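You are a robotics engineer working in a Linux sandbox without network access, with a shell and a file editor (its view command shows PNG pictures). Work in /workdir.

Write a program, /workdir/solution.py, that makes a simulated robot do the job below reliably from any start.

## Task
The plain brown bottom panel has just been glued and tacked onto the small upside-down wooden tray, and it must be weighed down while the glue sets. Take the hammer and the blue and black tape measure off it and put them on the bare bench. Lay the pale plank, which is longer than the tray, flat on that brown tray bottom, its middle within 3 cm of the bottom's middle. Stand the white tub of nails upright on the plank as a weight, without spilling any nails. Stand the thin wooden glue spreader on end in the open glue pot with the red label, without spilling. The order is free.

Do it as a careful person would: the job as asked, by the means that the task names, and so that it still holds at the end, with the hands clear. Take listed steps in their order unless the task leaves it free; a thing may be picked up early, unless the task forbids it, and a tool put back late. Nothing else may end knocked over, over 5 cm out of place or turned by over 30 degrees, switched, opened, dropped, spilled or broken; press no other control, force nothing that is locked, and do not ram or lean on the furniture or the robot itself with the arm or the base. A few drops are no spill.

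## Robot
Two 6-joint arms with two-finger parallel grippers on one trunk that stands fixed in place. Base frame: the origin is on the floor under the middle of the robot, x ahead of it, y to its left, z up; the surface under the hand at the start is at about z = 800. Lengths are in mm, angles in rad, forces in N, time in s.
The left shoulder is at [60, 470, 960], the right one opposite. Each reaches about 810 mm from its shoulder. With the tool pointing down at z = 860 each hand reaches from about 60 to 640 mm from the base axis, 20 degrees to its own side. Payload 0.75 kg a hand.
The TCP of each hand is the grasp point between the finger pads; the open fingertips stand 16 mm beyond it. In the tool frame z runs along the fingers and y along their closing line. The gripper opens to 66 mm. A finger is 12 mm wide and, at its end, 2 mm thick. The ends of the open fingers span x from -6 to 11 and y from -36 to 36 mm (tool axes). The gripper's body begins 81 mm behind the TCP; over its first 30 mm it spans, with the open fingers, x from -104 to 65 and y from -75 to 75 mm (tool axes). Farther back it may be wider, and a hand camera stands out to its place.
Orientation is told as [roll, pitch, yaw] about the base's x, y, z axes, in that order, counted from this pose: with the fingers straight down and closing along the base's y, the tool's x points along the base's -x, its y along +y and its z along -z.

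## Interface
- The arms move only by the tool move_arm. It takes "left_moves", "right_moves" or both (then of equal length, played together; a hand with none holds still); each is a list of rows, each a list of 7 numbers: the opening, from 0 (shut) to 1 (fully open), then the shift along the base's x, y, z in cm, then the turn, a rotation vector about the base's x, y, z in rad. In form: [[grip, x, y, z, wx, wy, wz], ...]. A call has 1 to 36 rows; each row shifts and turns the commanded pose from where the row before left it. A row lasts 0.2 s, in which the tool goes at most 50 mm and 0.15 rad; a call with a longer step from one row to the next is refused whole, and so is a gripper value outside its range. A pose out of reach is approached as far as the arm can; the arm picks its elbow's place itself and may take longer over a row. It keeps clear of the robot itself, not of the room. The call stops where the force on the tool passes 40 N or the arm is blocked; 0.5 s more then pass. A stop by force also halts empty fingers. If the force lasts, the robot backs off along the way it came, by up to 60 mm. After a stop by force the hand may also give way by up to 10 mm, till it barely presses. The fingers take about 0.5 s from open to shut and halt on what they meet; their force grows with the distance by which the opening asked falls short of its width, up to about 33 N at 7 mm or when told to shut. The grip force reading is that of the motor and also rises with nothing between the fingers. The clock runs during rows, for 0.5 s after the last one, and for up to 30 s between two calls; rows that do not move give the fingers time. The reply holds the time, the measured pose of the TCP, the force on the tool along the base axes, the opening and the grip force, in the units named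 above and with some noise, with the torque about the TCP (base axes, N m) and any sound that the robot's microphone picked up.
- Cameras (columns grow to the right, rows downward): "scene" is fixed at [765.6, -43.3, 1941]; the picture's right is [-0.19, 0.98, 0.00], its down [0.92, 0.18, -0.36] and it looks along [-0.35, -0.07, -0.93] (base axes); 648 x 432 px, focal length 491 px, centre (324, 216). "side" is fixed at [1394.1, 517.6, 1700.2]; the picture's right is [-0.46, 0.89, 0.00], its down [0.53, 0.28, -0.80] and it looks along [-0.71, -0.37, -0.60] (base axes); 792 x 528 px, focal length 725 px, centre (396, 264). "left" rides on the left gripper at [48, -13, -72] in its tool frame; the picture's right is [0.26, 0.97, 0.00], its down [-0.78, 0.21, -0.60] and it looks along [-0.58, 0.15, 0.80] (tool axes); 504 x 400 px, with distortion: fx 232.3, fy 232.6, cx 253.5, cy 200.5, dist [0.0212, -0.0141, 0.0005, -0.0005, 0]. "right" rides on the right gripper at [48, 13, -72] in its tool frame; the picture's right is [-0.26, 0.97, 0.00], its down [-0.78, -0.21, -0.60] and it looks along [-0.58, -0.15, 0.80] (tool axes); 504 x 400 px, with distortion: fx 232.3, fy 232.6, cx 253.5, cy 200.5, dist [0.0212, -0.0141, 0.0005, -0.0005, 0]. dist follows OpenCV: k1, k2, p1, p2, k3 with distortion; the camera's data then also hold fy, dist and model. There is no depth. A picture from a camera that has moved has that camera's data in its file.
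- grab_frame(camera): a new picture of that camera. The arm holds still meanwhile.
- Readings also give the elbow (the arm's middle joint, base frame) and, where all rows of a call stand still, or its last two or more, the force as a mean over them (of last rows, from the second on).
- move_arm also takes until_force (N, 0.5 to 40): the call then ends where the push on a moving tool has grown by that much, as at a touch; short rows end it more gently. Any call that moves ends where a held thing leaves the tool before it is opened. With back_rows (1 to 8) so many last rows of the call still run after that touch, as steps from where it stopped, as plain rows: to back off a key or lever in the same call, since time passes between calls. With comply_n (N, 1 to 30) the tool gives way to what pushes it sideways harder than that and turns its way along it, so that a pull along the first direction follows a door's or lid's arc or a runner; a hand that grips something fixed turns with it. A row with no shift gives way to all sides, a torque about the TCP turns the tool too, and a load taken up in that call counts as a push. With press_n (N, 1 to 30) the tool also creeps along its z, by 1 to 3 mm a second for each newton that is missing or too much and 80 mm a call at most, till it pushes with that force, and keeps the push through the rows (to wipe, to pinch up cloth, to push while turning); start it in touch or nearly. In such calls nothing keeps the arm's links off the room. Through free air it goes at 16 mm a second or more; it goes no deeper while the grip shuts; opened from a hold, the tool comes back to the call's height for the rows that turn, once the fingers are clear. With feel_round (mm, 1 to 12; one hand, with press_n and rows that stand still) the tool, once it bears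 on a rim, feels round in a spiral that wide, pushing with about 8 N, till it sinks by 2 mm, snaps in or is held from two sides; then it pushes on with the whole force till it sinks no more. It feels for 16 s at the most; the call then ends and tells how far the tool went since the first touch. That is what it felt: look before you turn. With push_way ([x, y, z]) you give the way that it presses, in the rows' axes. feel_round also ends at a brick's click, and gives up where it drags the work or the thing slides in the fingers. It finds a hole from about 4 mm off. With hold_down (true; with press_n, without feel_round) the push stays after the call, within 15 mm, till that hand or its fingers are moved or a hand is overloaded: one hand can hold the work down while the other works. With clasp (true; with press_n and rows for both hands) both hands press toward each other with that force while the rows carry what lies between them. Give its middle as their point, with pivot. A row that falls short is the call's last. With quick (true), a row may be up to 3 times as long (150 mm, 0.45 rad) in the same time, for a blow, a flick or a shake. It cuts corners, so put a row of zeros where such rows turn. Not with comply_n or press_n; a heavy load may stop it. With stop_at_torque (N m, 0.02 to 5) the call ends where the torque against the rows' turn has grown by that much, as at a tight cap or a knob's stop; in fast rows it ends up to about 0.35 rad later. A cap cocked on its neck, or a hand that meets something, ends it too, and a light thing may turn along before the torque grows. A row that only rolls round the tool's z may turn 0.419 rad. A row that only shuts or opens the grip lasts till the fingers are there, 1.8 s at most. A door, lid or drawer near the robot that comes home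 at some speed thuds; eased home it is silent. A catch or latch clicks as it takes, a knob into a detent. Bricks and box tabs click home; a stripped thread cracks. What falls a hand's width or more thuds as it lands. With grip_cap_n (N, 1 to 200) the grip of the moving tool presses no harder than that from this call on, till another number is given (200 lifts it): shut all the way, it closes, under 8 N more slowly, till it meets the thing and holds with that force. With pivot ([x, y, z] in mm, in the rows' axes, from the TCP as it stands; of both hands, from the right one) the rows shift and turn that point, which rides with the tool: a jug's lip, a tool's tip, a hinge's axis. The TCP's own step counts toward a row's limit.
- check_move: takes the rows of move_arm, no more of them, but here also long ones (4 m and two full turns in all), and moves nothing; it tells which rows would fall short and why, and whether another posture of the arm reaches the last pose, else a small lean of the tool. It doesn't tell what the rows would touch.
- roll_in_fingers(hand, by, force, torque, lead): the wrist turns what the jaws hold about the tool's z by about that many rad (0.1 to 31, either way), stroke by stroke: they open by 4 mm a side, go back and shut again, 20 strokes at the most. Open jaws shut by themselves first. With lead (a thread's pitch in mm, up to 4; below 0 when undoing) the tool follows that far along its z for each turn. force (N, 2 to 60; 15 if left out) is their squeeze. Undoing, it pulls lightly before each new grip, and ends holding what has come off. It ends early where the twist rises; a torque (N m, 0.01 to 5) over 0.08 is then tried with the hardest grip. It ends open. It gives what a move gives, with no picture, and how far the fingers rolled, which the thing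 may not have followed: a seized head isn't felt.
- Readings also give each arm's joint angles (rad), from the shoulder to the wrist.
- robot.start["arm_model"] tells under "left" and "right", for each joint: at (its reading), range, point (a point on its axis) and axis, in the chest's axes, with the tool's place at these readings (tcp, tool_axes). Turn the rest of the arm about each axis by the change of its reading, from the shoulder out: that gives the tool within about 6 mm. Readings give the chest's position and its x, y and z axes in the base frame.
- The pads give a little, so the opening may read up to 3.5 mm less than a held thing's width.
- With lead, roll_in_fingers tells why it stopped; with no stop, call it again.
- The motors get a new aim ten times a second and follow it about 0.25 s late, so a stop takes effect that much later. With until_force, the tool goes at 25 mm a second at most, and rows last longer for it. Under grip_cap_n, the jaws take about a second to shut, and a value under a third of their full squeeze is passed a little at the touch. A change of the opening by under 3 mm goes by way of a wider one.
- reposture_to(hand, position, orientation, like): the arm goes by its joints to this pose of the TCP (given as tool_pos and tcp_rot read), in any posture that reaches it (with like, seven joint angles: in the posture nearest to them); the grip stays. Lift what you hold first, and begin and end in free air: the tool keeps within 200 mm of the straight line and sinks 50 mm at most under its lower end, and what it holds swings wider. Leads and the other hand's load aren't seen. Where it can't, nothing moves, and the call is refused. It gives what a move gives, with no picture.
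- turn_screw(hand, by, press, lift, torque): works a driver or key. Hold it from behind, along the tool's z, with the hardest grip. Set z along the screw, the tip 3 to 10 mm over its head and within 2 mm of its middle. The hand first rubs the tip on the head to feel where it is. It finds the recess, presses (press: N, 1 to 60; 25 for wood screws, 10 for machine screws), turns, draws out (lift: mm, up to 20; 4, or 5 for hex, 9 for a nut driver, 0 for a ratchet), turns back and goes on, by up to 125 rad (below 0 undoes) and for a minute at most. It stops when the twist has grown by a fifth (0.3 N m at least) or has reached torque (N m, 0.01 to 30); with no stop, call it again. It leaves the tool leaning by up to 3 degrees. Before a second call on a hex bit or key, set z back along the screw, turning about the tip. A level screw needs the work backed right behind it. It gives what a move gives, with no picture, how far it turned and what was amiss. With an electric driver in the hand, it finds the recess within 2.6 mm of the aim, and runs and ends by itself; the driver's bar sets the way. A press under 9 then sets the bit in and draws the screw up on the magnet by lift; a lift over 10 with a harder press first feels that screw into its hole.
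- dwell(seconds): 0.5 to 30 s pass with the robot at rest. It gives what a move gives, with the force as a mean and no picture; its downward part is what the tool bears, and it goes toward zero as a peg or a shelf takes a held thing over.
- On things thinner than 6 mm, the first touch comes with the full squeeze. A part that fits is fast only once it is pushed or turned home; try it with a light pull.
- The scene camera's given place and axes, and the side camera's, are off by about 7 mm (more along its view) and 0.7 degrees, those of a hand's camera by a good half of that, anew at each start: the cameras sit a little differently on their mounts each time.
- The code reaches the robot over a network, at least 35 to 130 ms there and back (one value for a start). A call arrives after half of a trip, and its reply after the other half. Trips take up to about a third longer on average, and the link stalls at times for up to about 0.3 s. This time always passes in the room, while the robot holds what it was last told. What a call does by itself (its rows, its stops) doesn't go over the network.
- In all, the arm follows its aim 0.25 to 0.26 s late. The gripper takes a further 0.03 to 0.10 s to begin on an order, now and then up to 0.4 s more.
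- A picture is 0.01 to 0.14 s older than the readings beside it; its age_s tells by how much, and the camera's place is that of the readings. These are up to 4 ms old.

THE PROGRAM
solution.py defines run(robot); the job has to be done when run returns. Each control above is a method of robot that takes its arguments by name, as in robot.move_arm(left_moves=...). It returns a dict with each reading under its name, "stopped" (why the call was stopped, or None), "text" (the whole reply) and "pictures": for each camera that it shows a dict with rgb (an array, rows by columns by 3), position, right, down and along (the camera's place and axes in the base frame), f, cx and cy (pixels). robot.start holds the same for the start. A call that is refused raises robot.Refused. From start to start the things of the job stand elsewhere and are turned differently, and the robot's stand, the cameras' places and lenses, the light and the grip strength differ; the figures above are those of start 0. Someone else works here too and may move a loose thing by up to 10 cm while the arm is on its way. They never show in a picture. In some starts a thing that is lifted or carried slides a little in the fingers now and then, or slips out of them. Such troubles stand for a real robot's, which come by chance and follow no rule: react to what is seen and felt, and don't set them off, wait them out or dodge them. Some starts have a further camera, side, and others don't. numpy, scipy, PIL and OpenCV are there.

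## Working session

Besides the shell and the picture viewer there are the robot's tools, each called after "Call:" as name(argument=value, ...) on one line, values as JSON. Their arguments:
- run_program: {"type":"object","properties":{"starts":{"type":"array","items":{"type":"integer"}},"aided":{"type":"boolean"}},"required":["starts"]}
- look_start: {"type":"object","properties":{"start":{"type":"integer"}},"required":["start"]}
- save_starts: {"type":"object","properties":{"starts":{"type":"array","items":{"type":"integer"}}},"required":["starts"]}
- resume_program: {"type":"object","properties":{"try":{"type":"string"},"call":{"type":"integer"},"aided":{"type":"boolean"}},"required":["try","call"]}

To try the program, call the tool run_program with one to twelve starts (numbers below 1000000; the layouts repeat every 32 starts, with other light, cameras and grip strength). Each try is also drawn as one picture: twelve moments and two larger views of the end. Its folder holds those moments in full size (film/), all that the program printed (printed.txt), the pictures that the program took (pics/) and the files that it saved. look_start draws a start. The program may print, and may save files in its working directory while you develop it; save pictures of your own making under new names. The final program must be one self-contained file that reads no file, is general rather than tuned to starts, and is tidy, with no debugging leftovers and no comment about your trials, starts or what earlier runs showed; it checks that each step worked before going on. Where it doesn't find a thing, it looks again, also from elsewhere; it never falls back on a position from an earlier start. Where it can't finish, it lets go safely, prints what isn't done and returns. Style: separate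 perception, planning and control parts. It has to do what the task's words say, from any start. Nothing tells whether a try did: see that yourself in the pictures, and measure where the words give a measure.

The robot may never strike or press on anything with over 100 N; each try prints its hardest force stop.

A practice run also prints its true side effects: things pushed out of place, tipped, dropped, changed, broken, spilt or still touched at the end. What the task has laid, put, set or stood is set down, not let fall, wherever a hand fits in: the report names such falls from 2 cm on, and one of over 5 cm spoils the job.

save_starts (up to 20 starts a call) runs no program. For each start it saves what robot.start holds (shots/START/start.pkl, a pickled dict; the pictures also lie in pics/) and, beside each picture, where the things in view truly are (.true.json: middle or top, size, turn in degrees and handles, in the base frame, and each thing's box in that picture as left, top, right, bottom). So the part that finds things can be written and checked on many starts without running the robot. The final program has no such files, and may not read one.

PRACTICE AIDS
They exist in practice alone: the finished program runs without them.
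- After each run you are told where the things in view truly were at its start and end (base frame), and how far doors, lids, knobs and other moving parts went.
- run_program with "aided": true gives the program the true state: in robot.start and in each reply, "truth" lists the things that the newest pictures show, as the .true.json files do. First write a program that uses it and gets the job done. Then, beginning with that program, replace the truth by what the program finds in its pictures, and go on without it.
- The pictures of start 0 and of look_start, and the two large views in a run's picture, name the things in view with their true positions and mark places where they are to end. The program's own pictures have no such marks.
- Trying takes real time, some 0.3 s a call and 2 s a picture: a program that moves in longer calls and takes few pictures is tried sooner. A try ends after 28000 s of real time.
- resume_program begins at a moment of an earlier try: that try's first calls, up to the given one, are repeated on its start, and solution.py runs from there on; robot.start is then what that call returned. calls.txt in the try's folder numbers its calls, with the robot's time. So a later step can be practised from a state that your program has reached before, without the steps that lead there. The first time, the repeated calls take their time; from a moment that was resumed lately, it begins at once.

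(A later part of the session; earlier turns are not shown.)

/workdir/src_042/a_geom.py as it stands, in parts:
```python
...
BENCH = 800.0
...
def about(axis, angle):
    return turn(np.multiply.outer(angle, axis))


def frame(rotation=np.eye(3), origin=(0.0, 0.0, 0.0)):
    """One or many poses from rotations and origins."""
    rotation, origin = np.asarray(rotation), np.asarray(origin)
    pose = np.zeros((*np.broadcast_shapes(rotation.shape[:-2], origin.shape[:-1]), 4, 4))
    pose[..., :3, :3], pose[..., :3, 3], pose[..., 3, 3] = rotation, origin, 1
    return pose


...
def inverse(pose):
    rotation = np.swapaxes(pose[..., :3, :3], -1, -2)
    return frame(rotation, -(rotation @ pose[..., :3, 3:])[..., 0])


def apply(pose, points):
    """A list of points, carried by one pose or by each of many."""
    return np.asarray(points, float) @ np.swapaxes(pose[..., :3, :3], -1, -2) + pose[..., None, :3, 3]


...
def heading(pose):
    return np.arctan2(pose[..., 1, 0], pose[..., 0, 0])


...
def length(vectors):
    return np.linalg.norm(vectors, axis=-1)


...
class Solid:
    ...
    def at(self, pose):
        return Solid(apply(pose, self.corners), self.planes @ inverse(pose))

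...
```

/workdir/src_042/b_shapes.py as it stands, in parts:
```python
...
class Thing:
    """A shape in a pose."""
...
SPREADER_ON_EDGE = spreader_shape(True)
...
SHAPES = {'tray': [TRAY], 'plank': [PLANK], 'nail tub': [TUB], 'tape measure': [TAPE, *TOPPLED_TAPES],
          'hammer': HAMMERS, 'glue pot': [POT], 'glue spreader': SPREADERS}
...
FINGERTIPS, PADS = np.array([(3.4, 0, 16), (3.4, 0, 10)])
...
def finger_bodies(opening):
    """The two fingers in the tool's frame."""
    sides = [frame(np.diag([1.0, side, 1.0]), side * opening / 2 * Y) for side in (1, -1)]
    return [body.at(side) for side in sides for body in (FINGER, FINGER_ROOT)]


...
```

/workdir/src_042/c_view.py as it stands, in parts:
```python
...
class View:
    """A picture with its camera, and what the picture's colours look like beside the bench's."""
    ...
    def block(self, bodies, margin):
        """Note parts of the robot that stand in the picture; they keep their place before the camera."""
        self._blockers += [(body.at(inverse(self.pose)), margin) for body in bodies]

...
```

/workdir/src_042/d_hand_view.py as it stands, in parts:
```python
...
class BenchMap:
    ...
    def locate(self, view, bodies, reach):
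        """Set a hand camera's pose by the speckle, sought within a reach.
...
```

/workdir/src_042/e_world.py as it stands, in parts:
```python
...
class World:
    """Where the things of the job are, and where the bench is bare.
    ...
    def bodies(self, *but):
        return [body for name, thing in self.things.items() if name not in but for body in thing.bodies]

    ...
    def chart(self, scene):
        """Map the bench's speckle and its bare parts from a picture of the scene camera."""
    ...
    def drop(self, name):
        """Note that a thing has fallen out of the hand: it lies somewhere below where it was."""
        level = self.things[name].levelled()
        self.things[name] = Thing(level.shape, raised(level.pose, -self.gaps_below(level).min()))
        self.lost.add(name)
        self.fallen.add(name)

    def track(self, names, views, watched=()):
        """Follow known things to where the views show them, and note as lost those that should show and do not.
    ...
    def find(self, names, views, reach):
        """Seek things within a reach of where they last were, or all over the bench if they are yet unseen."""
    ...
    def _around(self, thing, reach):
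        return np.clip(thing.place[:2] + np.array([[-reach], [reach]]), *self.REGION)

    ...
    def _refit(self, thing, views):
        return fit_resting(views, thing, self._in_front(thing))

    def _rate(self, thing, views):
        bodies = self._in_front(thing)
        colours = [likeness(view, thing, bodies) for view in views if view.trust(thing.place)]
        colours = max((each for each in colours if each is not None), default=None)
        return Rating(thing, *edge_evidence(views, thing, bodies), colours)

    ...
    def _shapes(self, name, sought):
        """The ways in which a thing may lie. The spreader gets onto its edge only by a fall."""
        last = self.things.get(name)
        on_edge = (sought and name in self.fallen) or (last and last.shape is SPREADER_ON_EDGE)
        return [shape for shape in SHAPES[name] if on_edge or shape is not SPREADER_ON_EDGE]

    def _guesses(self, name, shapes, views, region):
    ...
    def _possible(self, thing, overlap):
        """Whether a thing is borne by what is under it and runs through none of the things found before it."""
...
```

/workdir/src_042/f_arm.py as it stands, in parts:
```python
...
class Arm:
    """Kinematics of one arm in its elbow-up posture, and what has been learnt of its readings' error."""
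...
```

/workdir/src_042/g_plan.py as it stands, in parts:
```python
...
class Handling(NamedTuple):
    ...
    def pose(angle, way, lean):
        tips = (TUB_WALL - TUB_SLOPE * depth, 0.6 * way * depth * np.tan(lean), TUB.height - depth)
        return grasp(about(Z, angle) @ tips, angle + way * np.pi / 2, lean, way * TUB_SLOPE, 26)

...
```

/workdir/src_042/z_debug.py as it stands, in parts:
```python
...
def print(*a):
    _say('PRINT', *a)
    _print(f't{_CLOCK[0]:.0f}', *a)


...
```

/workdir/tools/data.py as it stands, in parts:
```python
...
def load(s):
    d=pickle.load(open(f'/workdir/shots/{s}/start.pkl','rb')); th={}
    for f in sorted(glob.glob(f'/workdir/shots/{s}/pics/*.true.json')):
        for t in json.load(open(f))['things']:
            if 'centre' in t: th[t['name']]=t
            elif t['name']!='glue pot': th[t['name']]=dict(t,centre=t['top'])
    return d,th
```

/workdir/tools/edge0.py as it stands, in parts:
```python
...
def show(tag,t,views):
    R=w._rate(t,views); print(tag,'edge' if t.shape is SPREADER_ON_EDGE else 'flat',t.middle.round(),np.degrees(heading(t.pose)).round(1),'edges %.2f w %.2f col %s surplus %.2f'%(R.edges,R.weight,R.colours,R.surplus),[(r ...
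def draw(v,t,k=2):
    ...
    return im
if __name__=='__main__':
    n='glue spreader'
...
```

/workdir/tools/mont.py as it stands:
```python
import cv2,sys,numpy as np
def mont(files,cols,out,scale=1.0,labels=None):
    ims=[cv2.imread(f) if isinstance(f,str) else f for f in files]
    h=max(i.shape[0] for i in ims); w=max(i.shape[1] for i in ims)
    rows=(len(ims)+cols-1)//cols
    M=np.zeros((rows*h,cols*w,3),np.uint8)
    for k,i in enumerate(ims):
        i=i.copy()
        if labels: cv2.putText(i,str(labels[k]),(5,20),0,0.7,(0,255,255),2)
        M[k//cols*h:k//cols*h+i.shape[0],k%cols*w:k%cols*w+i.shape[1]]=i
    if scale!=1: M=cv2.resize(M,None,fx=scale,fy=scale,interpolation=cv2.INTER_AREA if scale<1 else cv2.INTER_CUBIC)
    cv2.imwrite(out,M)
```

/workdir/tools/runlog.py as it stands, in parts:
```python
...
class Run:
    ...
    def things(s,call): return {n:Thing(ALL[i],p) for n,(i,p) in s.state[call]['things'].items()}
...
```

View /workdir/view/f.png

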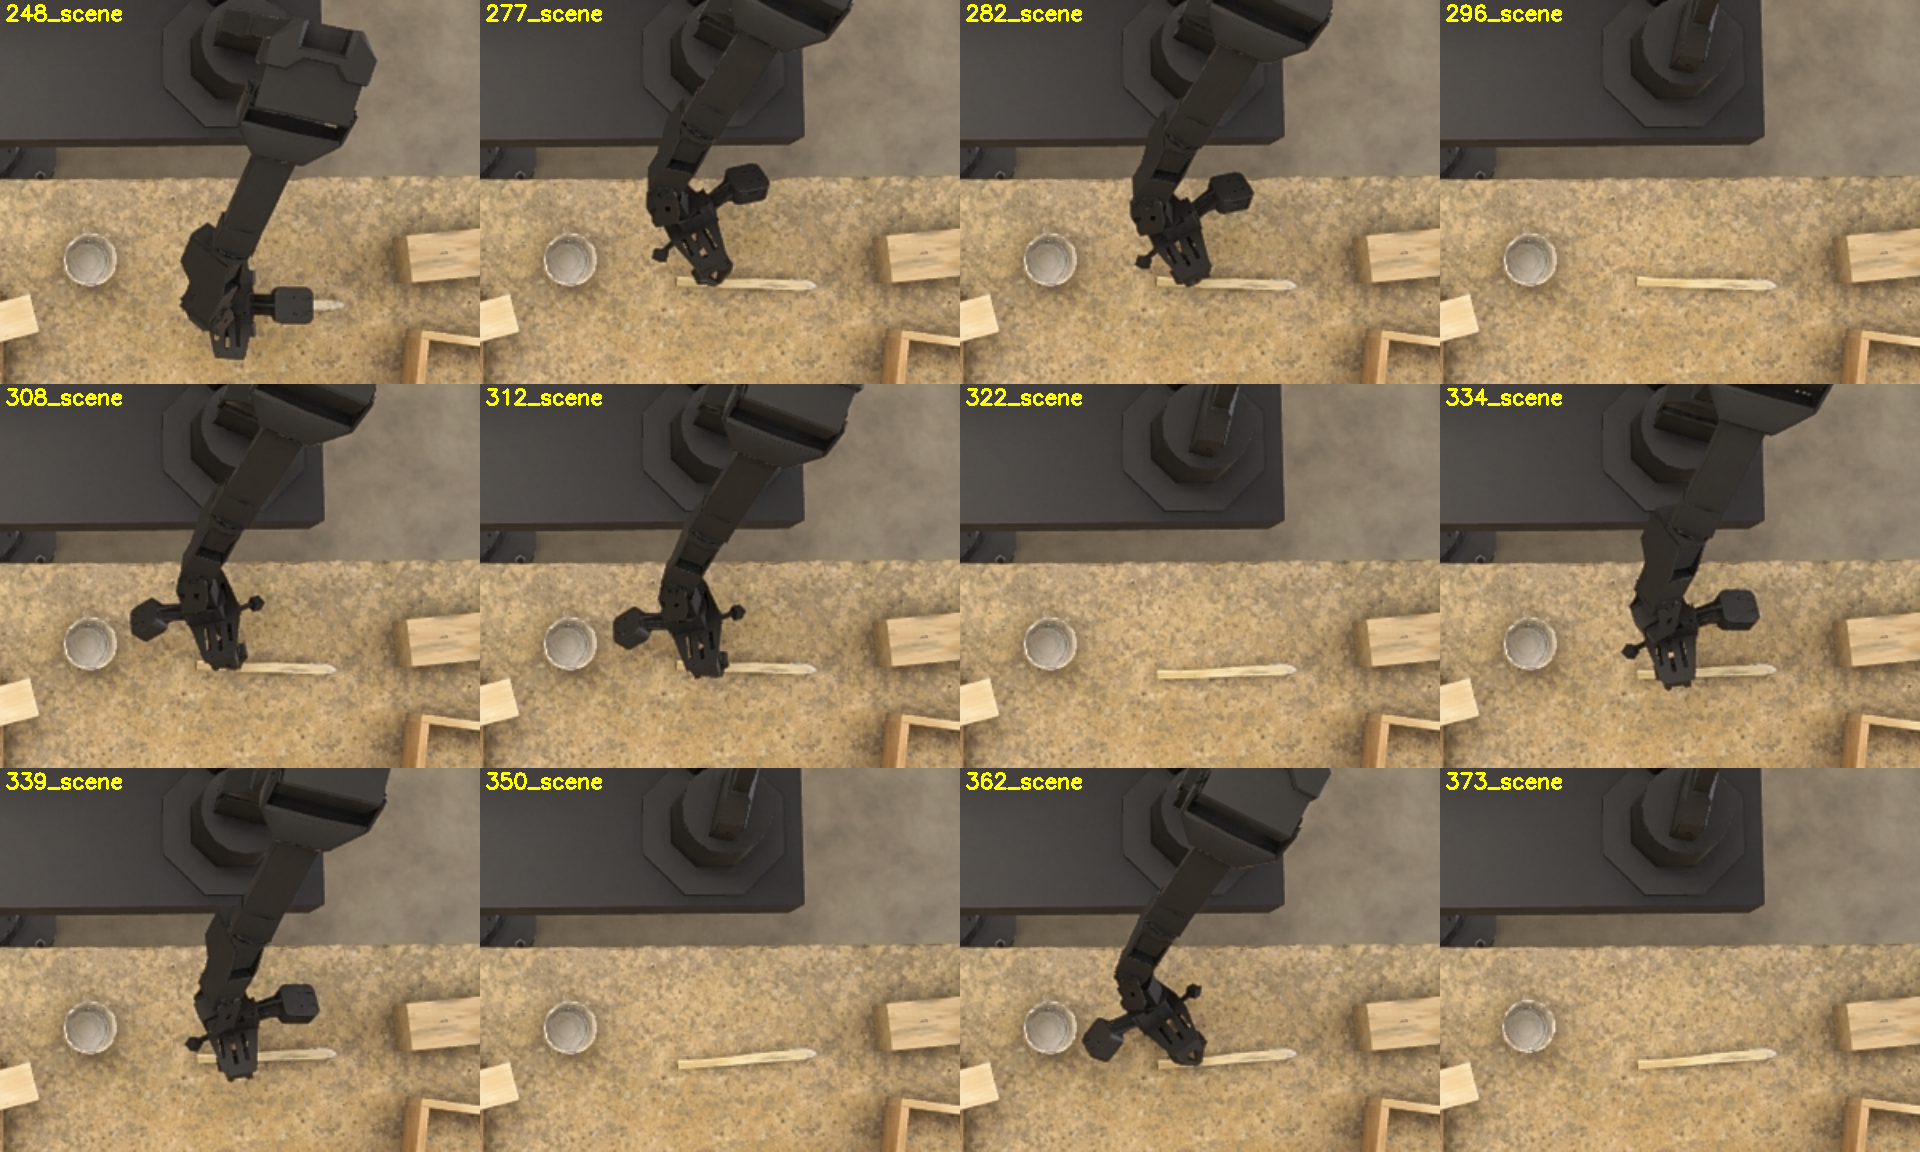

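Call:
run_program(starts=[70275], aided=true)

```text
start 70275: the program ran to its end; ended at 413 s after 226 calls; force stops 0; side effects: none; picture: runs/043_start70275/film.png
truly, at the start (base frame, mm): tape measure middle [414.0, -32.0, 885.0], turned 96.0 degrees; concrete bench top [930.0, 60.0, 800.0], turned 90.0 degrees; hammer middle [499.0, -38.0, 863.0], turned 90.0 degrees; plank middle [264.0, 73.0, 810.0], turned 90.0 degrees; tray bottom middle [474.0, 10.0, 849.0], turned 90.0 degrees; nail tub middle [527.0, 264.0, 827.0], turned 78.0 degrees; glue spreader middle [423.0, 532.0, 805.0], turned -91.0 degrees; glue pot top [357.0, 253.0, 804.0], turned -34.0 degrees; tray frame middle [474.0, 10.0, 823.0], turned 90.0 degrees; glue pot middle [357.0, 253.0, 858.0], turned -34.0 degrees
truly, at the end (base frame, mm): tape measure middle [450.0, -244.0, 833.0], turned 96.0 degrees; concrete bench top [930.0, 60.0, 800.0], turned 90.0 degrees; hammer middle [357.0, -279.0, 811.0], turned 95.0 degrees; plank middle [473.0, 10.0, 862.0], turned 104.0 degrees; tray bottom middle [474.0, 10.0, 849.0], turned 90.0 degrees; nail tub middle [474.0, 11.0, 899.0], turned 62.0 degrees; glue spreader middle [352.0, 270.0, 897.0], turned 107.0 degrees; glue pot top [357.0, 253.0, 804.0], turned -34.0 degrees; timber block middle [350.0, 800.0, 822.0], turned 95.0 degrees; short slat middle [300.0, -950.0, 806.0], turned 86.0 degrees; sanding block middle [310.0, -570.0, 815.0], turned 98.0 degrees; short slat middle [370.0, -955.0, 806.0], turned 93.0 degrees
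t413 cpu 136 calls 227
```

```bash
cd /workdir && python3 tools/build.py final && md5sum solution.py && cat tools/runlog.py && cat src/b_shapes.py && grep -n "def fit_resting" -A32 src/c_view.py
```

```text
2004 lines
f53ef5f7f7d93a3cb7bfb8a7d3439e50  solution.py
from det0 import *
from i_job import *
np.set_printoptions(suppress=True,linewidth=190,precision=1)
ALL=[shape for shapes in SHAPES.values() for shape in shapes]+[SPREADER_IN_POT]
TNAME={'tray':'tray bottom'}
class Run:
    def __init__(s,name):
        s.name=name; s.dir='/workdir/runs/'+name
        s.log,s.states=pickle.load(open(s.dir+'/log.pkl','rb'))
        k=int(name[:3]); M=[0,1,2,3,6,6,7,8,9,11] if k<=14 else [0,1,2,3,6,7,8,9,11] if k<=23 else [0,1,2,3,4,5,6,7,8,9,11] if k<=25 else range(12)
        for st in s.states:
            st['things']={n:(M[i],p) for n,(i,p) in st['things'].items()}
            if st.get('load'): st['load']=(M[st['load'][0]],st['load'][1])
        f=sorted((x for x in glob.glob(s.dir+'/pics/*.png') if '/000_' not in x),key=lambda x:int(os.path.basename(x).split('_')[0]))
        s.files={st['call']:x for st,x in zip(s.states,f)}; s.state={st['call']:st for st in s.states}
    def view(s,call):
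        st=s.state[call]; p=dict(s.log[call][2]['pictures'][st['camera']]); p['rgb']=cv2.imread(s.files[call])[...,::-1]
        v=View(p); v.pose=st['pose']; v.range=st.get('range',550 if st['camera']!='scene' else np.inf); v._blockers=[(Solid(c,pl),m) for c,pl,m in st['blockers']]
        return v
    def things(s,call): return {n:Thing(ALL[i],p) for n,(i,p) in s.state[call]['things'].items()}
    def truth(s,call): return {t['name']:t for t in s.log[call][2].get('truth',[]) if 'centre' in t}
KEY={v:k for k,v in NAMES.items()}; MINE={k:SH[k].name for k in SH}
def to_map(r):
    """planar similarity truth->map from the first survey"""
    c=[s['call'] for s in r.states if s['camera']=='scene'][1]; T=r.things(c); tr={}
    for s in r.states[:6]: tr.update(r.truth(s['call']))
    A=[];B=[]
    for n in ('tray bottom','plank','nail tub','glue pot','tape measure','hammer'):
        m=MINE[KEY[n]]
        if n in tr and m in T:
            b=apply(T[m].pose,[T[m].shape.middle])[0,:2]
            if length(b-tr[n]['centre'][:2])<40: A.append(tr[n]['centre'][:2]); B.append(b)
    A=np.array(A)@(1,1j);B=np.array(B)@(1,1j); a,b=A-A.mean(),B-B.mean(); k=(np.vdot(a,b)+1e4)/(np.vdot(a,a)+1e4)
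    return lambda p:(lambda z:np.array([z.real,z.imag]))(k*(p[0]+1j*p[1]-A.mean())+B.mean()), np.angle(k)
def true_things(r):
    """for each state the true resting things in the map frame"""
    f,dy=to_map(r); last={}; out={}; hs=r.things([s['call'] for s in r.states if s['camera']=='scene'][1]).get('hammer')
    for s in r.states:
        tr=r.truth(s['call']); fresh=set()
        for n,t in tr.items():
            if n not in KEY: continue
            k=KEY[n]; sh=hs.shape if k=='hammer' and hs else SH[k]; foot=t['foot_top_z'][0] if k!='tray' else 800
            rest=[h for h in (800,852,872) if abs(foot-h)<3]
            if not rest or t['tilt']>2: last.pop(sh.name,None); continue
            R=about(Z,np.radians(t['yaw'])+dy+(np.pi if k in('hammer','spreader') else 0))
            p=np.r_[f(t['centre']),0]-R@sh.middle; p[2]=rest[0]
            last[sh.name]=Thing(sh,frame(R,p)); fresh.add(sh.name)
        out[s['call']]=(dict(last),fresh)
    return out
from a_geom import *


# ======================================================================================
# Models of the things and of the gripper
# ======================================================================================

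class Shape:
    """A kind of thing as it rests. Its origin lies in its foot, x runs along it and z up.

    bodies    convex parts
    marks     (look, points, weight): how level parts of it and of its surroundings look
    period    the turn about z after which it looks the same; 0 if it is round
    rims      closed lines that show as edges from above
    labels    marks on its sides
    balance   the x of its centre of mass
    """

    def __init__(self, name, bodies, marks, period, rims=(), labels=(), balance=0.0):
        self.name, self.marks, self.period, self.rims, self.labels = name, marks, period, rims, labels
        self.balance = balance
        self.bodies = [Solid(corners) for corners in bodies]
        self.corners = np.concatenate(bodies)
        self.skin = np.concatenate([body.skin(16) for body in self.bodies])
        self.middle = (self.corners.min(0) + self.corners.max(0)) / 2
        self.height = self.corners[:, 2].max()
        self.radius = length(self.corners[:, :2]).max()


class Thing:
    """A shape in a pose."""

    def __init__(self, shape, pose):
        self.shape, self.pose = shape, pose
        self.name = shape.name
        self.place = pose[:3, 3]
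        self.bodies = [body.at(pose) for body in shape.bodies]
        self.middle = apply(pose, [shape.middle])[0]
        self.top = max(body.high[2] for body in self.bodies)
        self.leans = pose[2, 2] < 0.9995

    @property
    def skin(self):
        return apply(self.pose, self.shape.skin)

    def apart(self, other):
        """How far the thing is from where another one of its kind is, turning counted in."""
        if other.shape is not self.shape:
            return np.inf
        turned = wrapped(heading(other.pose) - heading(self.pose), self.shape.period) if self.shape.period else 0
        lever = length(self.shape.corners - self.shape.middle).max() / 2
        return length(other.middle - self.middle) + abs(turned) * lever

    def levelled(self):
        """The thing turned level about its middle."""
        return Thing(self.shape, frame(about(Z, heading(self.pose)), self.middle) @ shift(-self.shape.middle))

    def overlaps(self, other):
        return self.covers(other.skin, 3).any()

    def covers(self, points, margin=0.0):
        """Whether points lie over or under the thing's bounding rectangle."""
        local = apply(inverse(self.pose), points)[..., :2]
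        corners = self.shape.corners[:, :2]
        return ((local > corners.min(0) - margin) & (local < corners.max(0) + margin)).all(-1)


def extruded(outline, axis, low, high):
    return np.concatenate([np.insert(np.array(outline, float), axis, end, axis=1) for end in (low, high)])


def hammer_shape(side):
    head = [(-10.5, -40), (10.5, -40), (10.5, 22), (1.5, 56), (-1.5, 56), (-10.5, 22)]
    handle = [(-13.5, 7), (-8, 1), (8, 1), (13.5, 7), (13.5, 16), (8, 22), (-8, 22), (-13.5, 16)]
    mirror = np.array([1, side, 1])
    return Shape('hammer', [extruded(head, 2, 1, 22) * mirror, extruded(handle, 0, 11, 208)], [
        ('steel', patch((-6, 6), (-26, 34), 22) * mirror, 0.51),
        ('steel', box((-7, 7), (-36, -33, -30), [22]) * mirror, 0.24),
        ('steel', box((-8, 8), (46, 49, 52), [22]) * mirror, -0.3),
        ('steel', patch((20, 200), (-9, 9), 22), -0.6),
        ('steel', patch((-32, -22), (-34, 34), 12), -0.6),
        ('brown', patch((160, 202), (-8, 8), 22), 0.3)], 2 * np.pi, balance=26)


def toppled_tape_shape(side):
    """The tape measure on its side, with x towards its crown; on side 1 its belt clip is up."""
    outline = [(-33.5, -32), (-30, -36), (-18, -36), (-3.5, -35), (9.5, -33), (18.5, -28.5), (26, -21), (31, -12),
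               (33.5, 0), (33.5, 9), (32, 18), (25, 27), (15.5, 31), (2.5, 34), (-13.5, 36), (-31, 36), (-33.5, 32.5)]
    mirror = np.array([1, side, 1])
    return Shape('tape measure', [extruded(outline, 2, 2, 29) * mirror], [
        ('blue', box((-8, 0, 8), (-23, -19, 15, 19), [30]) * mirror, 0.6),
        ('blue', patch((-12, 20), (-8, 6), 31) * mirror, -0.2 * side),
        ('black', box((-29, -25, -21), (-31, -27, 27, 31), [29]), 0.5),
        ('black', ring(48, 56, 15), -1.0)], 2 * np.pi)


def spreader_shape(on_edge):
    """The glue spreader lying flat or on its edge, with x towards its gluey end."""
    outline = [(-103.5, -7), (58, -8.5), (80, -9), (103.5, -3), (103.5, 3), (80, 9), (58, 8.5), (-103.5, 7)]
    body = extruded(outline, 1, -3.5, 3.5) + 8.5 * Z if on_edge else extruded(outline, 2, 1, 8)
    top = 15 if on_edge else 8
    return Shape('glue spreader', [body], [
        ('ridge', patch((-96, 96), (-3, 3), top - 1, 3), 1.0),
        ('ridge', patch((-96, 96), (11, 17), 4, 3), -0.5),
        ('ridge', patch((-96, 96), (-17, -11), 4, 3), -0.5),
        ('whiter', patch((66, 96), (-3, 3), top, 3), 0.7),
        ('whiter', patch((-96, 40), (-3, 3), top, 3), -0.7),
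        ('black', band(104, 8, 0, 10), -1.5),
        ('odd', band(114, 20, 0, 12), -1.2)], 2 * np.pi)


TAPE_OUTLINE = [(-34, 0), (34, 0)] + [(34 * np.cos(a), 33 + 34 * np.sin(a)) for a in np.linspace(0, np.pi, 11)]
TUB_RIM, TUB_WALL, TUB_SLOPE = 72.0, 67.5, 0.22
POT_FLOOR = 5.0

TRAY = Shape('tray', [box((-118.5, 118.5), (-75.5, 75.5), (0, 52))], [
    ('brown', patch((-112, 112), (-69, 69), 52), 1.2),
    ('brown', band(136, 93, 26, 12), -1.8)], np.pi, [rectangle(118.5, 75.5, 52)])
PLANK = Shape('plank', [box((-171.5, 171.5), (-27, 27), (0, 20))], [
    ('pale', patch((-166, 166), (-21, 21), 20), 1.0),
    ('pale', band(177, 33, 20, 8), -1.0)], np.pi, [rectangle(171.5, 27, 20)])
HAMMERS = [hammer_shape(1), hammer_shape(-1)]
TAPE = Shape('tape measure', [extruded(TAPE_OUTLINE, 1, -17, 17)], [
    ('black', patch((-28, 28), (-12, 12), 45), 0.9),
    ('blue', patch((-28, 28), (-18, 18), 45), 0.5),
    ('black', band(44, 34, 33, 8), -1.0)], np.pi)
TOPPLED_TAPES = [toppled_tape_shape(1), toppled_tape_shape(-1)]
TUB = Shape('nail tub', [np.r_[circle(55, 0), circle(TUB_RIM, 51), circle(TUB_RIM, 54)]], [
    ('grey', ring(0, 68, 54), 0.7),
    ('rough', ring(0, 32, 22), 0.3),
    ('grey', ring(82, 92, 54), -0.8)], 0, [circle(TUB_RIM, 53)])
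POT = Shape('glue pot', [np.r_[circle(34.5, 0), circle(35.5, 116)]], [
    ('grey', ring(0, 30, 116), 0.6),
    ('line', circle(34.5, 116, 72), 1.2),
    ('line', ring(39, 44, 116), -0.6),
    ('line', ring(0, 30, 116), -0.6),
    ('rough', ring(0, 18, 116), -0.3)], 0, [circle(35, 116)],
    [('red', np.concatenate([circle(37.5, height) for height in range(20, 100, 8)]), 0.5)])
SPREADER_ON_EDGE = spreader_shape(True)
SPREADERS = [spreader_shape(False), SPREADER_ON_EDGE]
SPREADER_IN_POT = Shape('glue spreader', [np.r_[circle(32, POT.height, 12), circle(72, 210, 12)]], [], 0)
SHAPES = {'tray': [TRAY], 'plank': [PLANK], 'nail tub': [TUB], 'tape measure': [TAPE, *TOPPLED_TAPES],
          'hammer': HAMMERS, 'glue pot': [POT], 'glue spreader': SPREADERS}

FULL_OPENING = 66.0
FINGERTIPS, PADS = np.array([(3.4, 0, 16), (3.4, 0, 10)])
FINGER = Solid(np.r_[box((-1.5, 8.3), (0, 2.1), [16]), box((-20, 19), (5, 25), [-36])])
FINGER_ROOT = Solid(np.r_[box((-20, 19), (5, 25), [-36]), box((-24, 31), (3, 25), (-44, -58)),
                          box((-22, 22), (3, 24), [-81])])
PALM = [Solid(box((-28, 35), (-75, 75), (-105, -81))), Solid(box((-30, 30), (-30, 30), (-200, -105))),
        Solid(box((35, 65), (-28, 28), (-100, -66))), Solid(box((-106, -30), (-24, 24), (-140, -90)))]


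def finger_bodies(opening):
    """The two fingers in the tool's frame."""
    sides = [frame(np.diag([1.0, side, 1.0]), side * opening / 2 * Y) for side in (1, -1)]
    return [body.at(side) for side in sides for body in (FINGER, FINGER_ROOT)]


FINGER_SKIN = np.r_[FINGER.skin(7), FINGER_ROOT.skin(14)]
PALM_SKIN = np.concatenate([body.skin(20) for body in PALM])
BENCH_TOP = Solid(box((190, 1700), (-1300, 1300), (700, BENCH)))
ROBOT_DECK = Solid(box((-250, 186), (-620, 620), (700, 838)))


def finger_skin(opening):
    return np.concatenate([(FINGER_SKIN + opening / 2 * Y) * (1, side, 1) for side in (1, -1)])
254:def fit_resting(views, thing, bodies, reach=3.0):
255-    """Fit a thing within the level surface on which it lies; or in every way, if it leans."""
256-    swing = 1.3 * reach / max(thing.shape.radius, 50) if thing.shape.period else 0
257-    spread = (2 * reach, reach, reach, 0.04, swing, swing) if thing.leans else (reach, reach, 0, 0, 0, swing)
258-    return fit(views, thing, bodies, spread, thing.pose @ shift(thing.shape.middle))
259-
260-
261-def likeness(view, thing, bodies):
262-    """How well the colours at a thing's place agree with its marks; None if they are hidden."""
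263-    total = 0.0
264-    marks = [(*mark, []) for mark in thing.shape.marks] + [(*mark, thing.bodies) for mark in thing.shape.labels]
265-    for look, points, weight, own in marks:
266-        points = apply(thing.pose, points)
267-        seen = view.sees(points, bodies + own)
268-        if seen.mean() > 0.15:
269-            total += weight * sample(view.looks[look], view.project(points[seen])).mean()
270-        elif weight > 0.5:
271-            return None
272-    return total
273-
274-
275-def change(before, after, points):
276-    """The share of the points at which two views of a fixed camera differ."""
277-    tones = smooth(after.tones - before.tones, 0.7)
278-    tones = sample(tones, after.project(points)) - np.median(tones, (0, 1))
279-    return ramp(length(tones / (0.12, 0.04, 0.07)), 0.3, 0.9).mean()
280-
281-
282-def candidates(view, shape, foot, low, high, count):
283-    """The poses within a region of the bench at which a shape's marks match the picture best."""
284-    step = 2.5 if shape in SPREADERS else 3.0
285-    half = int(max(length(points[:, :2]).max() for _, points, _ in shape.marks) / step) + 2
286-    grid = level_grid(np.array(low) - half * step, np.array(high) + half * step, step, foot)
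```

```bash
cd /workdir/tools && export OMP_NUM_THREADS=1 && cat > roll0.py <<'EOF'
from runlog import *
import json
r=Run('043_start70275'); st=r.log[0][2]
d='/workdir/runs/042_start70275/pics/'
def pic(n):
    p=json.load(open(d+n+'.json')); p['rgb']=cv2.imread(d+n+'.png')[...,::-1]; return View(p)
w=World(); last=max(r.state); w.things=r.things(last)
before=[c for c in r.state if r.state[c]['camera']=='scene'][1]
n='glue spreader'
w.things[n]=r.things(before)[n]
sc=pic('232_scene'); w.track(SHAPES,[sc],SHAPES); w.chart(sc)
mount=[s['mount'] for s in r.states if s['camera']=='left'][-1]
arm=Arm(st,'left')
def hand(n):
    v=pic(n); ok=w.map.locate(v,w.bodies(),60); tool=v.pose@inverse(mount)
    v.block([b.at(tool) for b in finger_bodies(66)],2); v.range=550; return v,tool
def show(tag,t,views):
    R=w._rate(t,views); print(tag,'edge' if t.shape is SPREADER_ON_EDGE else 'flat',t.middle.round(),'rpy',Rotation.from_matrix(t.pose[:3,:3]).as_euler('xyz',degrees=True).round(1),'edges %.2f w %.2f col %s surplus %.2f'%(R.edges,R.weight,R.colours,R.surplus))
if __name__=='__main__':
    w.drop(n)
    sc=pic('257_scene'); w.track(SHAPES,[sc],SHAPES)
    w.find([n],[sc],220); show('scene',w.things[n],[sc]); print(w.lost); w.chart(sc)
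    V=[sc]+[hand(x)[0] for x in ('260_left','262_left')]
    w.find([n],V,220); show('tour',w.things[n],V); t0=w.things[n]
    show('levelled',w._refit(Thing(t0.shape,frame(about(Z,heading(t0.pose)),(*t0.place[:2],BENCH))),V),V)
    for g in w._guesses(n,w._shapes(n,True),V,w._around(t0,220)):
        if length(g.middle-t0.middle)<30 and w._possible(g,12): show('  guess',w._refit(g,V),V)
    for x in ('247','276','281','302','311','338','361','388'):
        v,tool=hand(x+'_left'); print(x,'tool z',tool[:3,2].round(2),'y',tool[:3,1].round(2),'tips',apply(tool,[FINGERTIPS])[0].round())
EOF
python3 roll0.py
```

```text
scene flat [385. 528. 804.] rpy [ 0.   0.  88.4] edges 0.94 w 1.00 col 1.114322 surplus 0.65
set()
tour edge [385. 526. 807.] rpy [-40.    0.9  88. ] edges 0.97 w 2.45 col 1.0703775 surplus 0.65
levelled edge [385. 527. 808.] rpy [ 0.  0. 88.] edges 0.89 w 2.42 col 1.1066527 surplus 0.60
  guess flat [385. 527. 804.] rpy [ 0.  0. 88.] edges 0.80 w 2.42 col 1.0941578 surplus 0.50
  guess flat [385. 522. 804.] rpy [ 0.   0.  87.8] edges 0.72 w 2.45 col 1.0627223 surplus 0.41
  guess edge [385. 527. 808.] rpy [ 0.  0. 88.] edges 0.90 w 2.42 col 1.1071889 surplus 0.60
  guess edge [385. 527. 807.] rpy [-39.9   0.2  88.1] edges 0.97 w 2.45 col 1.0584803 surplus 0.65
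  guess edge [385. 527. 807.] rpy [-40.    0.7  88. ] edges 0.96 w 2.45 col 1.0611306 surplus 0.64
  guess edge [385. 510. 808.] rpy [ 0.   0.  88.7] edges 0.74 w 2.48 col 0.9938565 surplus 0.39
  guess edge [385. 516. 810.] rpy [-40.7   0.4  87.7] edges 0.86 w 2.48 col 0.93808955 surplus 0.48
  guess edge [384. 518. 811.] rpy [-41.1  -1.4  88.3] edges 0.91 w 2.48 col 1.0028989 surplus 0.56
  guess flat [385. 527. 804.] rpy [ 0.   0.  87.9] edges 0.79 w 2.42 col 1.0975262 surplus 0.49
  guess flat [385. 519. 804.] rpy [ 0.   0.  87.6] edges 0.70 w 2.48 col 1.0355781 surplus 0.37
  guess edge [385. 527. 808.] rpy [ 0.  0. 88.] edges 0.89 w 2.42 col 1.1070206 surplus 0.59
  guess edge [385. 526. 807.] rpy [-40.5   0.9  87.9] edges 0.97 w 2.45 col 1.0647845 surplus 0.65
  guess edge [385. 526. 807.] rpy [-40.8   1.   88. ] edges 0.97 w 2.45 col 1.0706096 surplus 0.65
  guess edge [385. 510. 808.] rpy [ 0.   0.  88.7] edges 0.74 w 2.48 col 0.99202687 surplus 0.39
  guess edge [385. 521. 806.] rpy [-45.   -1.2  88.4] edges 0.92 w 2.45 col 1.0090446 surplus 0.58
  guess edge [385. 522. 806.] rpy [-44.2  -2.   88.5] edges 0.92 w 2.45 col 1.0151697 surplus 0.57
247 tool z [ 0.1  0.5 -0.9] y [-1.   0.1 -0. ] tips [426. 480. 805.]
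276 tool z [ 0.5  0.5 -0.8] y [-0.8 -0.2 -0.6] tips [362. 463. 837.]
281 tool z [ 0.5  0.5 -0.8] y [-0.8 -0.2 -0.6] tips [370. 467. 830.]
302 tool z [ 0.6  0.4 -0.8] y [0.8 0.  0.6] tips [362. 468. 842.]
311 tool z [ 0.5  0.4 -0.8] y [ 0.8 -0.   0.6] tips [382. 481. 814.]
338 tool z [ 0.4  0.3 -0.9] y [-0.9 -0.1 -0.4] tips [392. 478. 812.]
361 tool z [ 0.5  0.5 -0.7] y [0.6 0.3 0.7] tips [390. 471. 822.]
388 tool z [-0.   0.5 -0.9] y [-1. -0. -0.] tips [415. 471. 805.]
```

```bash
cd /workdir && ls runs/042_start70016/pics | grep png | grep left | tr '\n' ' '; echo; ls runs/042_start70053/pics | grep png | head -40| tr '\n' ' '; echo; sed -n 1,75p runs/042_start70053/calls.txt | awk '{printf "%s:%s:%s  ", $1,$2,substr($4,1,1)} END{print ""}'; grep -v "move_arm$\|grab_frame$" runs/042_start70053/calls.txt runs/042_start70275/calls.txt | head; cat src/d_hand_view.py | sed -n '/def has_swung/,$p'
```

```text
000_left.png 009_left.png 011_left.png 070_left.png 074_left.png 079_left.png 084_left.png 092_left.png 116_left.png 120_left.png 124_left.png 128_left.png 132_left.png 137_left.png 144_left.png 166_left.png 169_left.png 173_left.png 179_left.png 186_left.png 207_left.png 211_left.png 215_left.png 220_left.png 223_left.png 231_left.png 233_left.png 244_left.png 249_left.png 253_left.png 257_left.png 263_left.png 266_left.png 272_left.png 281_left.png 298_left.png 301_left.png 305_left.png 310_left.png 313_left.png 320_left.png 327_left.png 345_left.png 348_left.png 352_left.png 358_left.png 361_left.png 371_left.png 378_left.png 398_left.png 401_left.png 405_left.png 411_left.png 414_left.png 423_left.png 
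000_left.png 000_right.png 000_scene.png 000_side.png 008_scene.png 011_left.png 013_left.png 017_right.png 020_right.png 026_right.png 027_scene.png 029_right.png 030_scene.png 034_right.png 035_scene.png 039_right.png 040_scene.png 050_right.png 051_scene.png 068_scene.png 072_right.png 073_scene.png 076_right.png 077_scene.png 083_right.png 084_scene.png 088_right.png 089_scene.png 093_right.png 094_scene.png 102_right.png 103_scene.png 119_scene.png 123_right.png 124_scene.png 126_right.png 127_scene.png 130_right.png 131_scene.png 135_right.png 
1:1.6:m  2:7.4:m  3:9.2:m  4:12.3:m  5:13.1:m  6:13.2:g  7:24.0:m  8:24.1:g  9:27.8:m  10:27.9:g  11:33.5:m  12:36.9:m  13:37.0:g  14:41.1:m  15:41.2:g  16:46.9:m  17:84.7:m  18:87.3:m  19:87.4:g  20:87.8:g  21:91.3:m  22:91.4:g  23:91.8:g  24:94.8:m  25:95.8:m  26:96.6:m  27:96.7:g  28:97.4:g  29:99.4:m  30:100.4:m  31:101.2:m  32:101.3:g  33:101.7:g  34:103.0:m  35:105.3:m  36:107.2:m  37:110.8:m  38:111.8:m  39:113.4:m  40:114.4:m  41:114.5:g  42:114.9:g  43:115.9:m  44:116.7:m  45:117.5:m  46:118.3:m  47:119.1:m  48:119.9:m  49:120.8:m  50:121.5:m  51:122.4:m  52:124.4:m  53:125.4:m  54:127.4:m  55:132.7:m  56:134.3:m  57:134.4:g  58:148.6:m  59:152.8:m  60:152.9:g  61:153.3:g  62:158.1:m  63:158.9:m  64:159.0:g  65:159.4:g  66:165.2:m  67:166.8:m  68:167.6:m  69:168.4:m  70:168.5:g  71:168.8:g  72:170.6:m  73:171.6:m  74:172.4:m  75:172.5:g  
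def has_swung(before, after, mount, spreader):
    """Whether the spreader has swung between the finger pads, by its grain in two views of the hand's camera.

    The camera's mount, and the spreader as it is in the first view, are given in the tool's frame.
    """
    half = spreader.shape.corners[:, 1].max() / 4 + 2.25
    face = level_grid((-100, -half), (100, half + 0.1), 0.33, spreader.shape.height)[::4]
    line = apply(spreader.pose, face.mean(1))
    face = face[(length(line - mount[:3, 3]) < 115) & (length(line - FINGERTIPS) > 12)
                & before.frames(before.project(line, mount), 8)]

    def grain(view, swing):
        pose = shift(PADS) @ frame(about(Y, swing)) @ shift(-PADS) @ spreader.pose
        light = gaussian_filter(sample(smooth(view.tones[..., 0], 0.7), view.project(apply(pose, face), mount)), (2, 0))
        streaks = np.tanh((light - gaussian_filter(light, (0, 5))) / 0.03).ravel()
        return streaks / (length(streaks) + 1e-9)

    scores = [grain(before, 0) @ grain(after, swing) for swing in np.radians([0, *range(-40, 41, 4)])]
    return scores[0] < max(scores) - 0.12 or scores[0] < 0.25
```

View /workdir/runs/042_start70053/film.png

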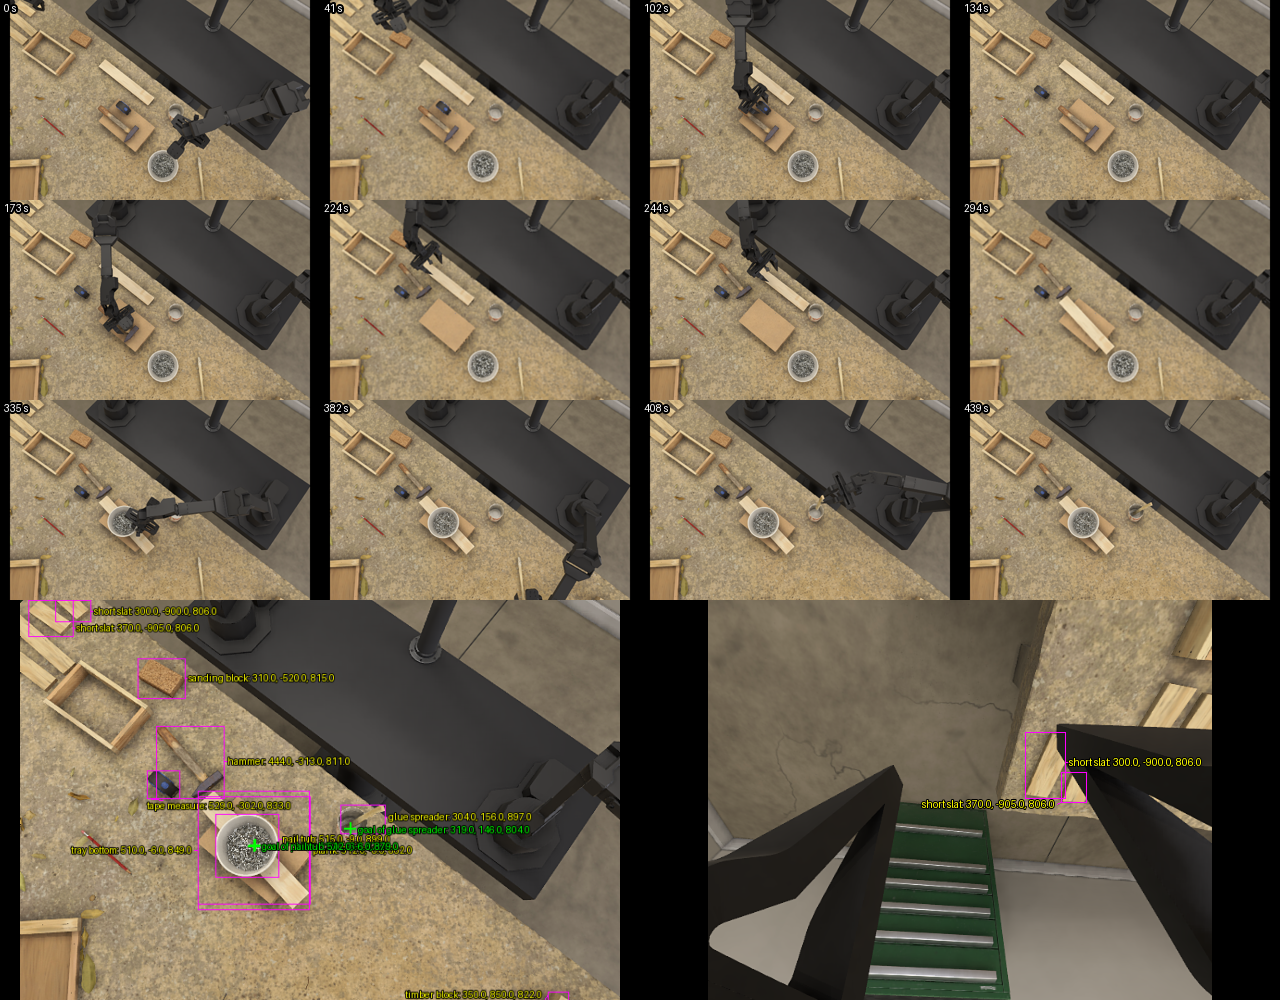

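```bash
cd /workdir/tools && python3 -c "
from mont import *
d='/workdir/runs/042_start70016/pics/'
n=['220_left','223_left','231_left','244_left','257_left','263_left','266_left','272_left','310_left','313_left','320_left','358_left','361_left','371_left','411_left','414_left','423_left']
e='/workdir/runs/042_start70053/pics/'
m=['088_right','093_right','102_right']
mont([d+x+'.png' for x in n]+[e+x+'.png' for x in m],5,'/workdir/view/f.png',0.78,n+['70053 '+x for x in m])
import json
for x in n:
    p=json.load(open(d+x+'.json')); print(x,p['position'],p['along'],p['right'])
for x in ['083_right']+m:
    p=json.load(open(e+x+'.json')); print(x,p['position'],p['along'])
"
```

```text
220_left [593.2, 410.3, 872.5] [-0.7415, 0.36, -0.5662] [-0.3701, -0.9233, -0.1026]
223_left [593.3, 410.8, 871.3] [-0.7389, 0.363, -0.5677] [-0.3741, -0.9218, -0.1023]
231_left [269.0, 453.9, 1145.9] [0.5867, 0.1645, -0.7929] [-0.269, 0.9632, 0.0007]
244_left [606.1, 367.0, 964.0] [-0.7418, 0.3806, -0.5522] [-0.3999, -0.9119, -0.0914]
257_left [599.0, 368.4, 898.9] [-0.73, 0.3834, -0.5658] [-0.4016, -0.9104, -0.0987]
263_left [588.8, 373.2, 870.6] [-0.729, 0.3825, -0.5677] [-0.4013, -0.9106, -0.098]
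266_left [589.4, 375.2, 870.4] [-0.7284, 0.3866, -0.5657] [-0.4052, -0.9088, -0.0992]
272_left [354.8, 308.6, 1166.1] [-0.4139, -0.4067, -0.8144] [-0.8838, 0.3938, 0.2526]
310_left [351.1, 426.0, 859.5] [0.4172, -0.8077, -0.4165] [0.8534, 0.5058, -0.126]
313_left [352.0, 425.8, 859.2] [0.4163, -0.8103, -0.4123] [0.8564, 0.5018, -0.1213]
320_left [253.7, 273.6, 1180.2] [0.4106, -0.184, -0.8931] [0.1298, -0.9577, 0.257]
358_left [356.5, 405.4, 858.1] [0.383, -0.8226, -0.4203] [0.8728, 0.4712, -0.127]
361_left [356.5, 405.5, 858.3] [0.3798, -0.8244, -0.4197] [0.8732, 0.4693, -0.1316]
371_left [253.4, 270.1, 1176.5] [0.4087, -0.177, -0.8954] [0.1275, -0.9603, 0.248]
411_left [370.0, 410.3, 859.0] [0.2818, -0.8666, -0.4118] [0.924, 0.3608, -0.1269]
414_left [369.5, 410.4, 858.9] [0.2827, -0.8647, -0.4153] [0.9222, 0.3641, -0.1305]
423_left [253.5, 272.3, 1177.9] [0.4152, -0.179, -0.8919] [0.1253, -0.9598, 0.251]
083_right [492.2, -83.1, 931.7] [0.3352, 0.8838, -0.3264]
088_right [498.9, -66.0, 904.1] [0.3412, 0.882, -0.3251]
093_right [493.9, -72.5, 918.0] [0.3146, 0.8675, -0.3854]
102_right [413.7, -326.8, 873.3] [0.3334, 0.8834, -0.3295]
```

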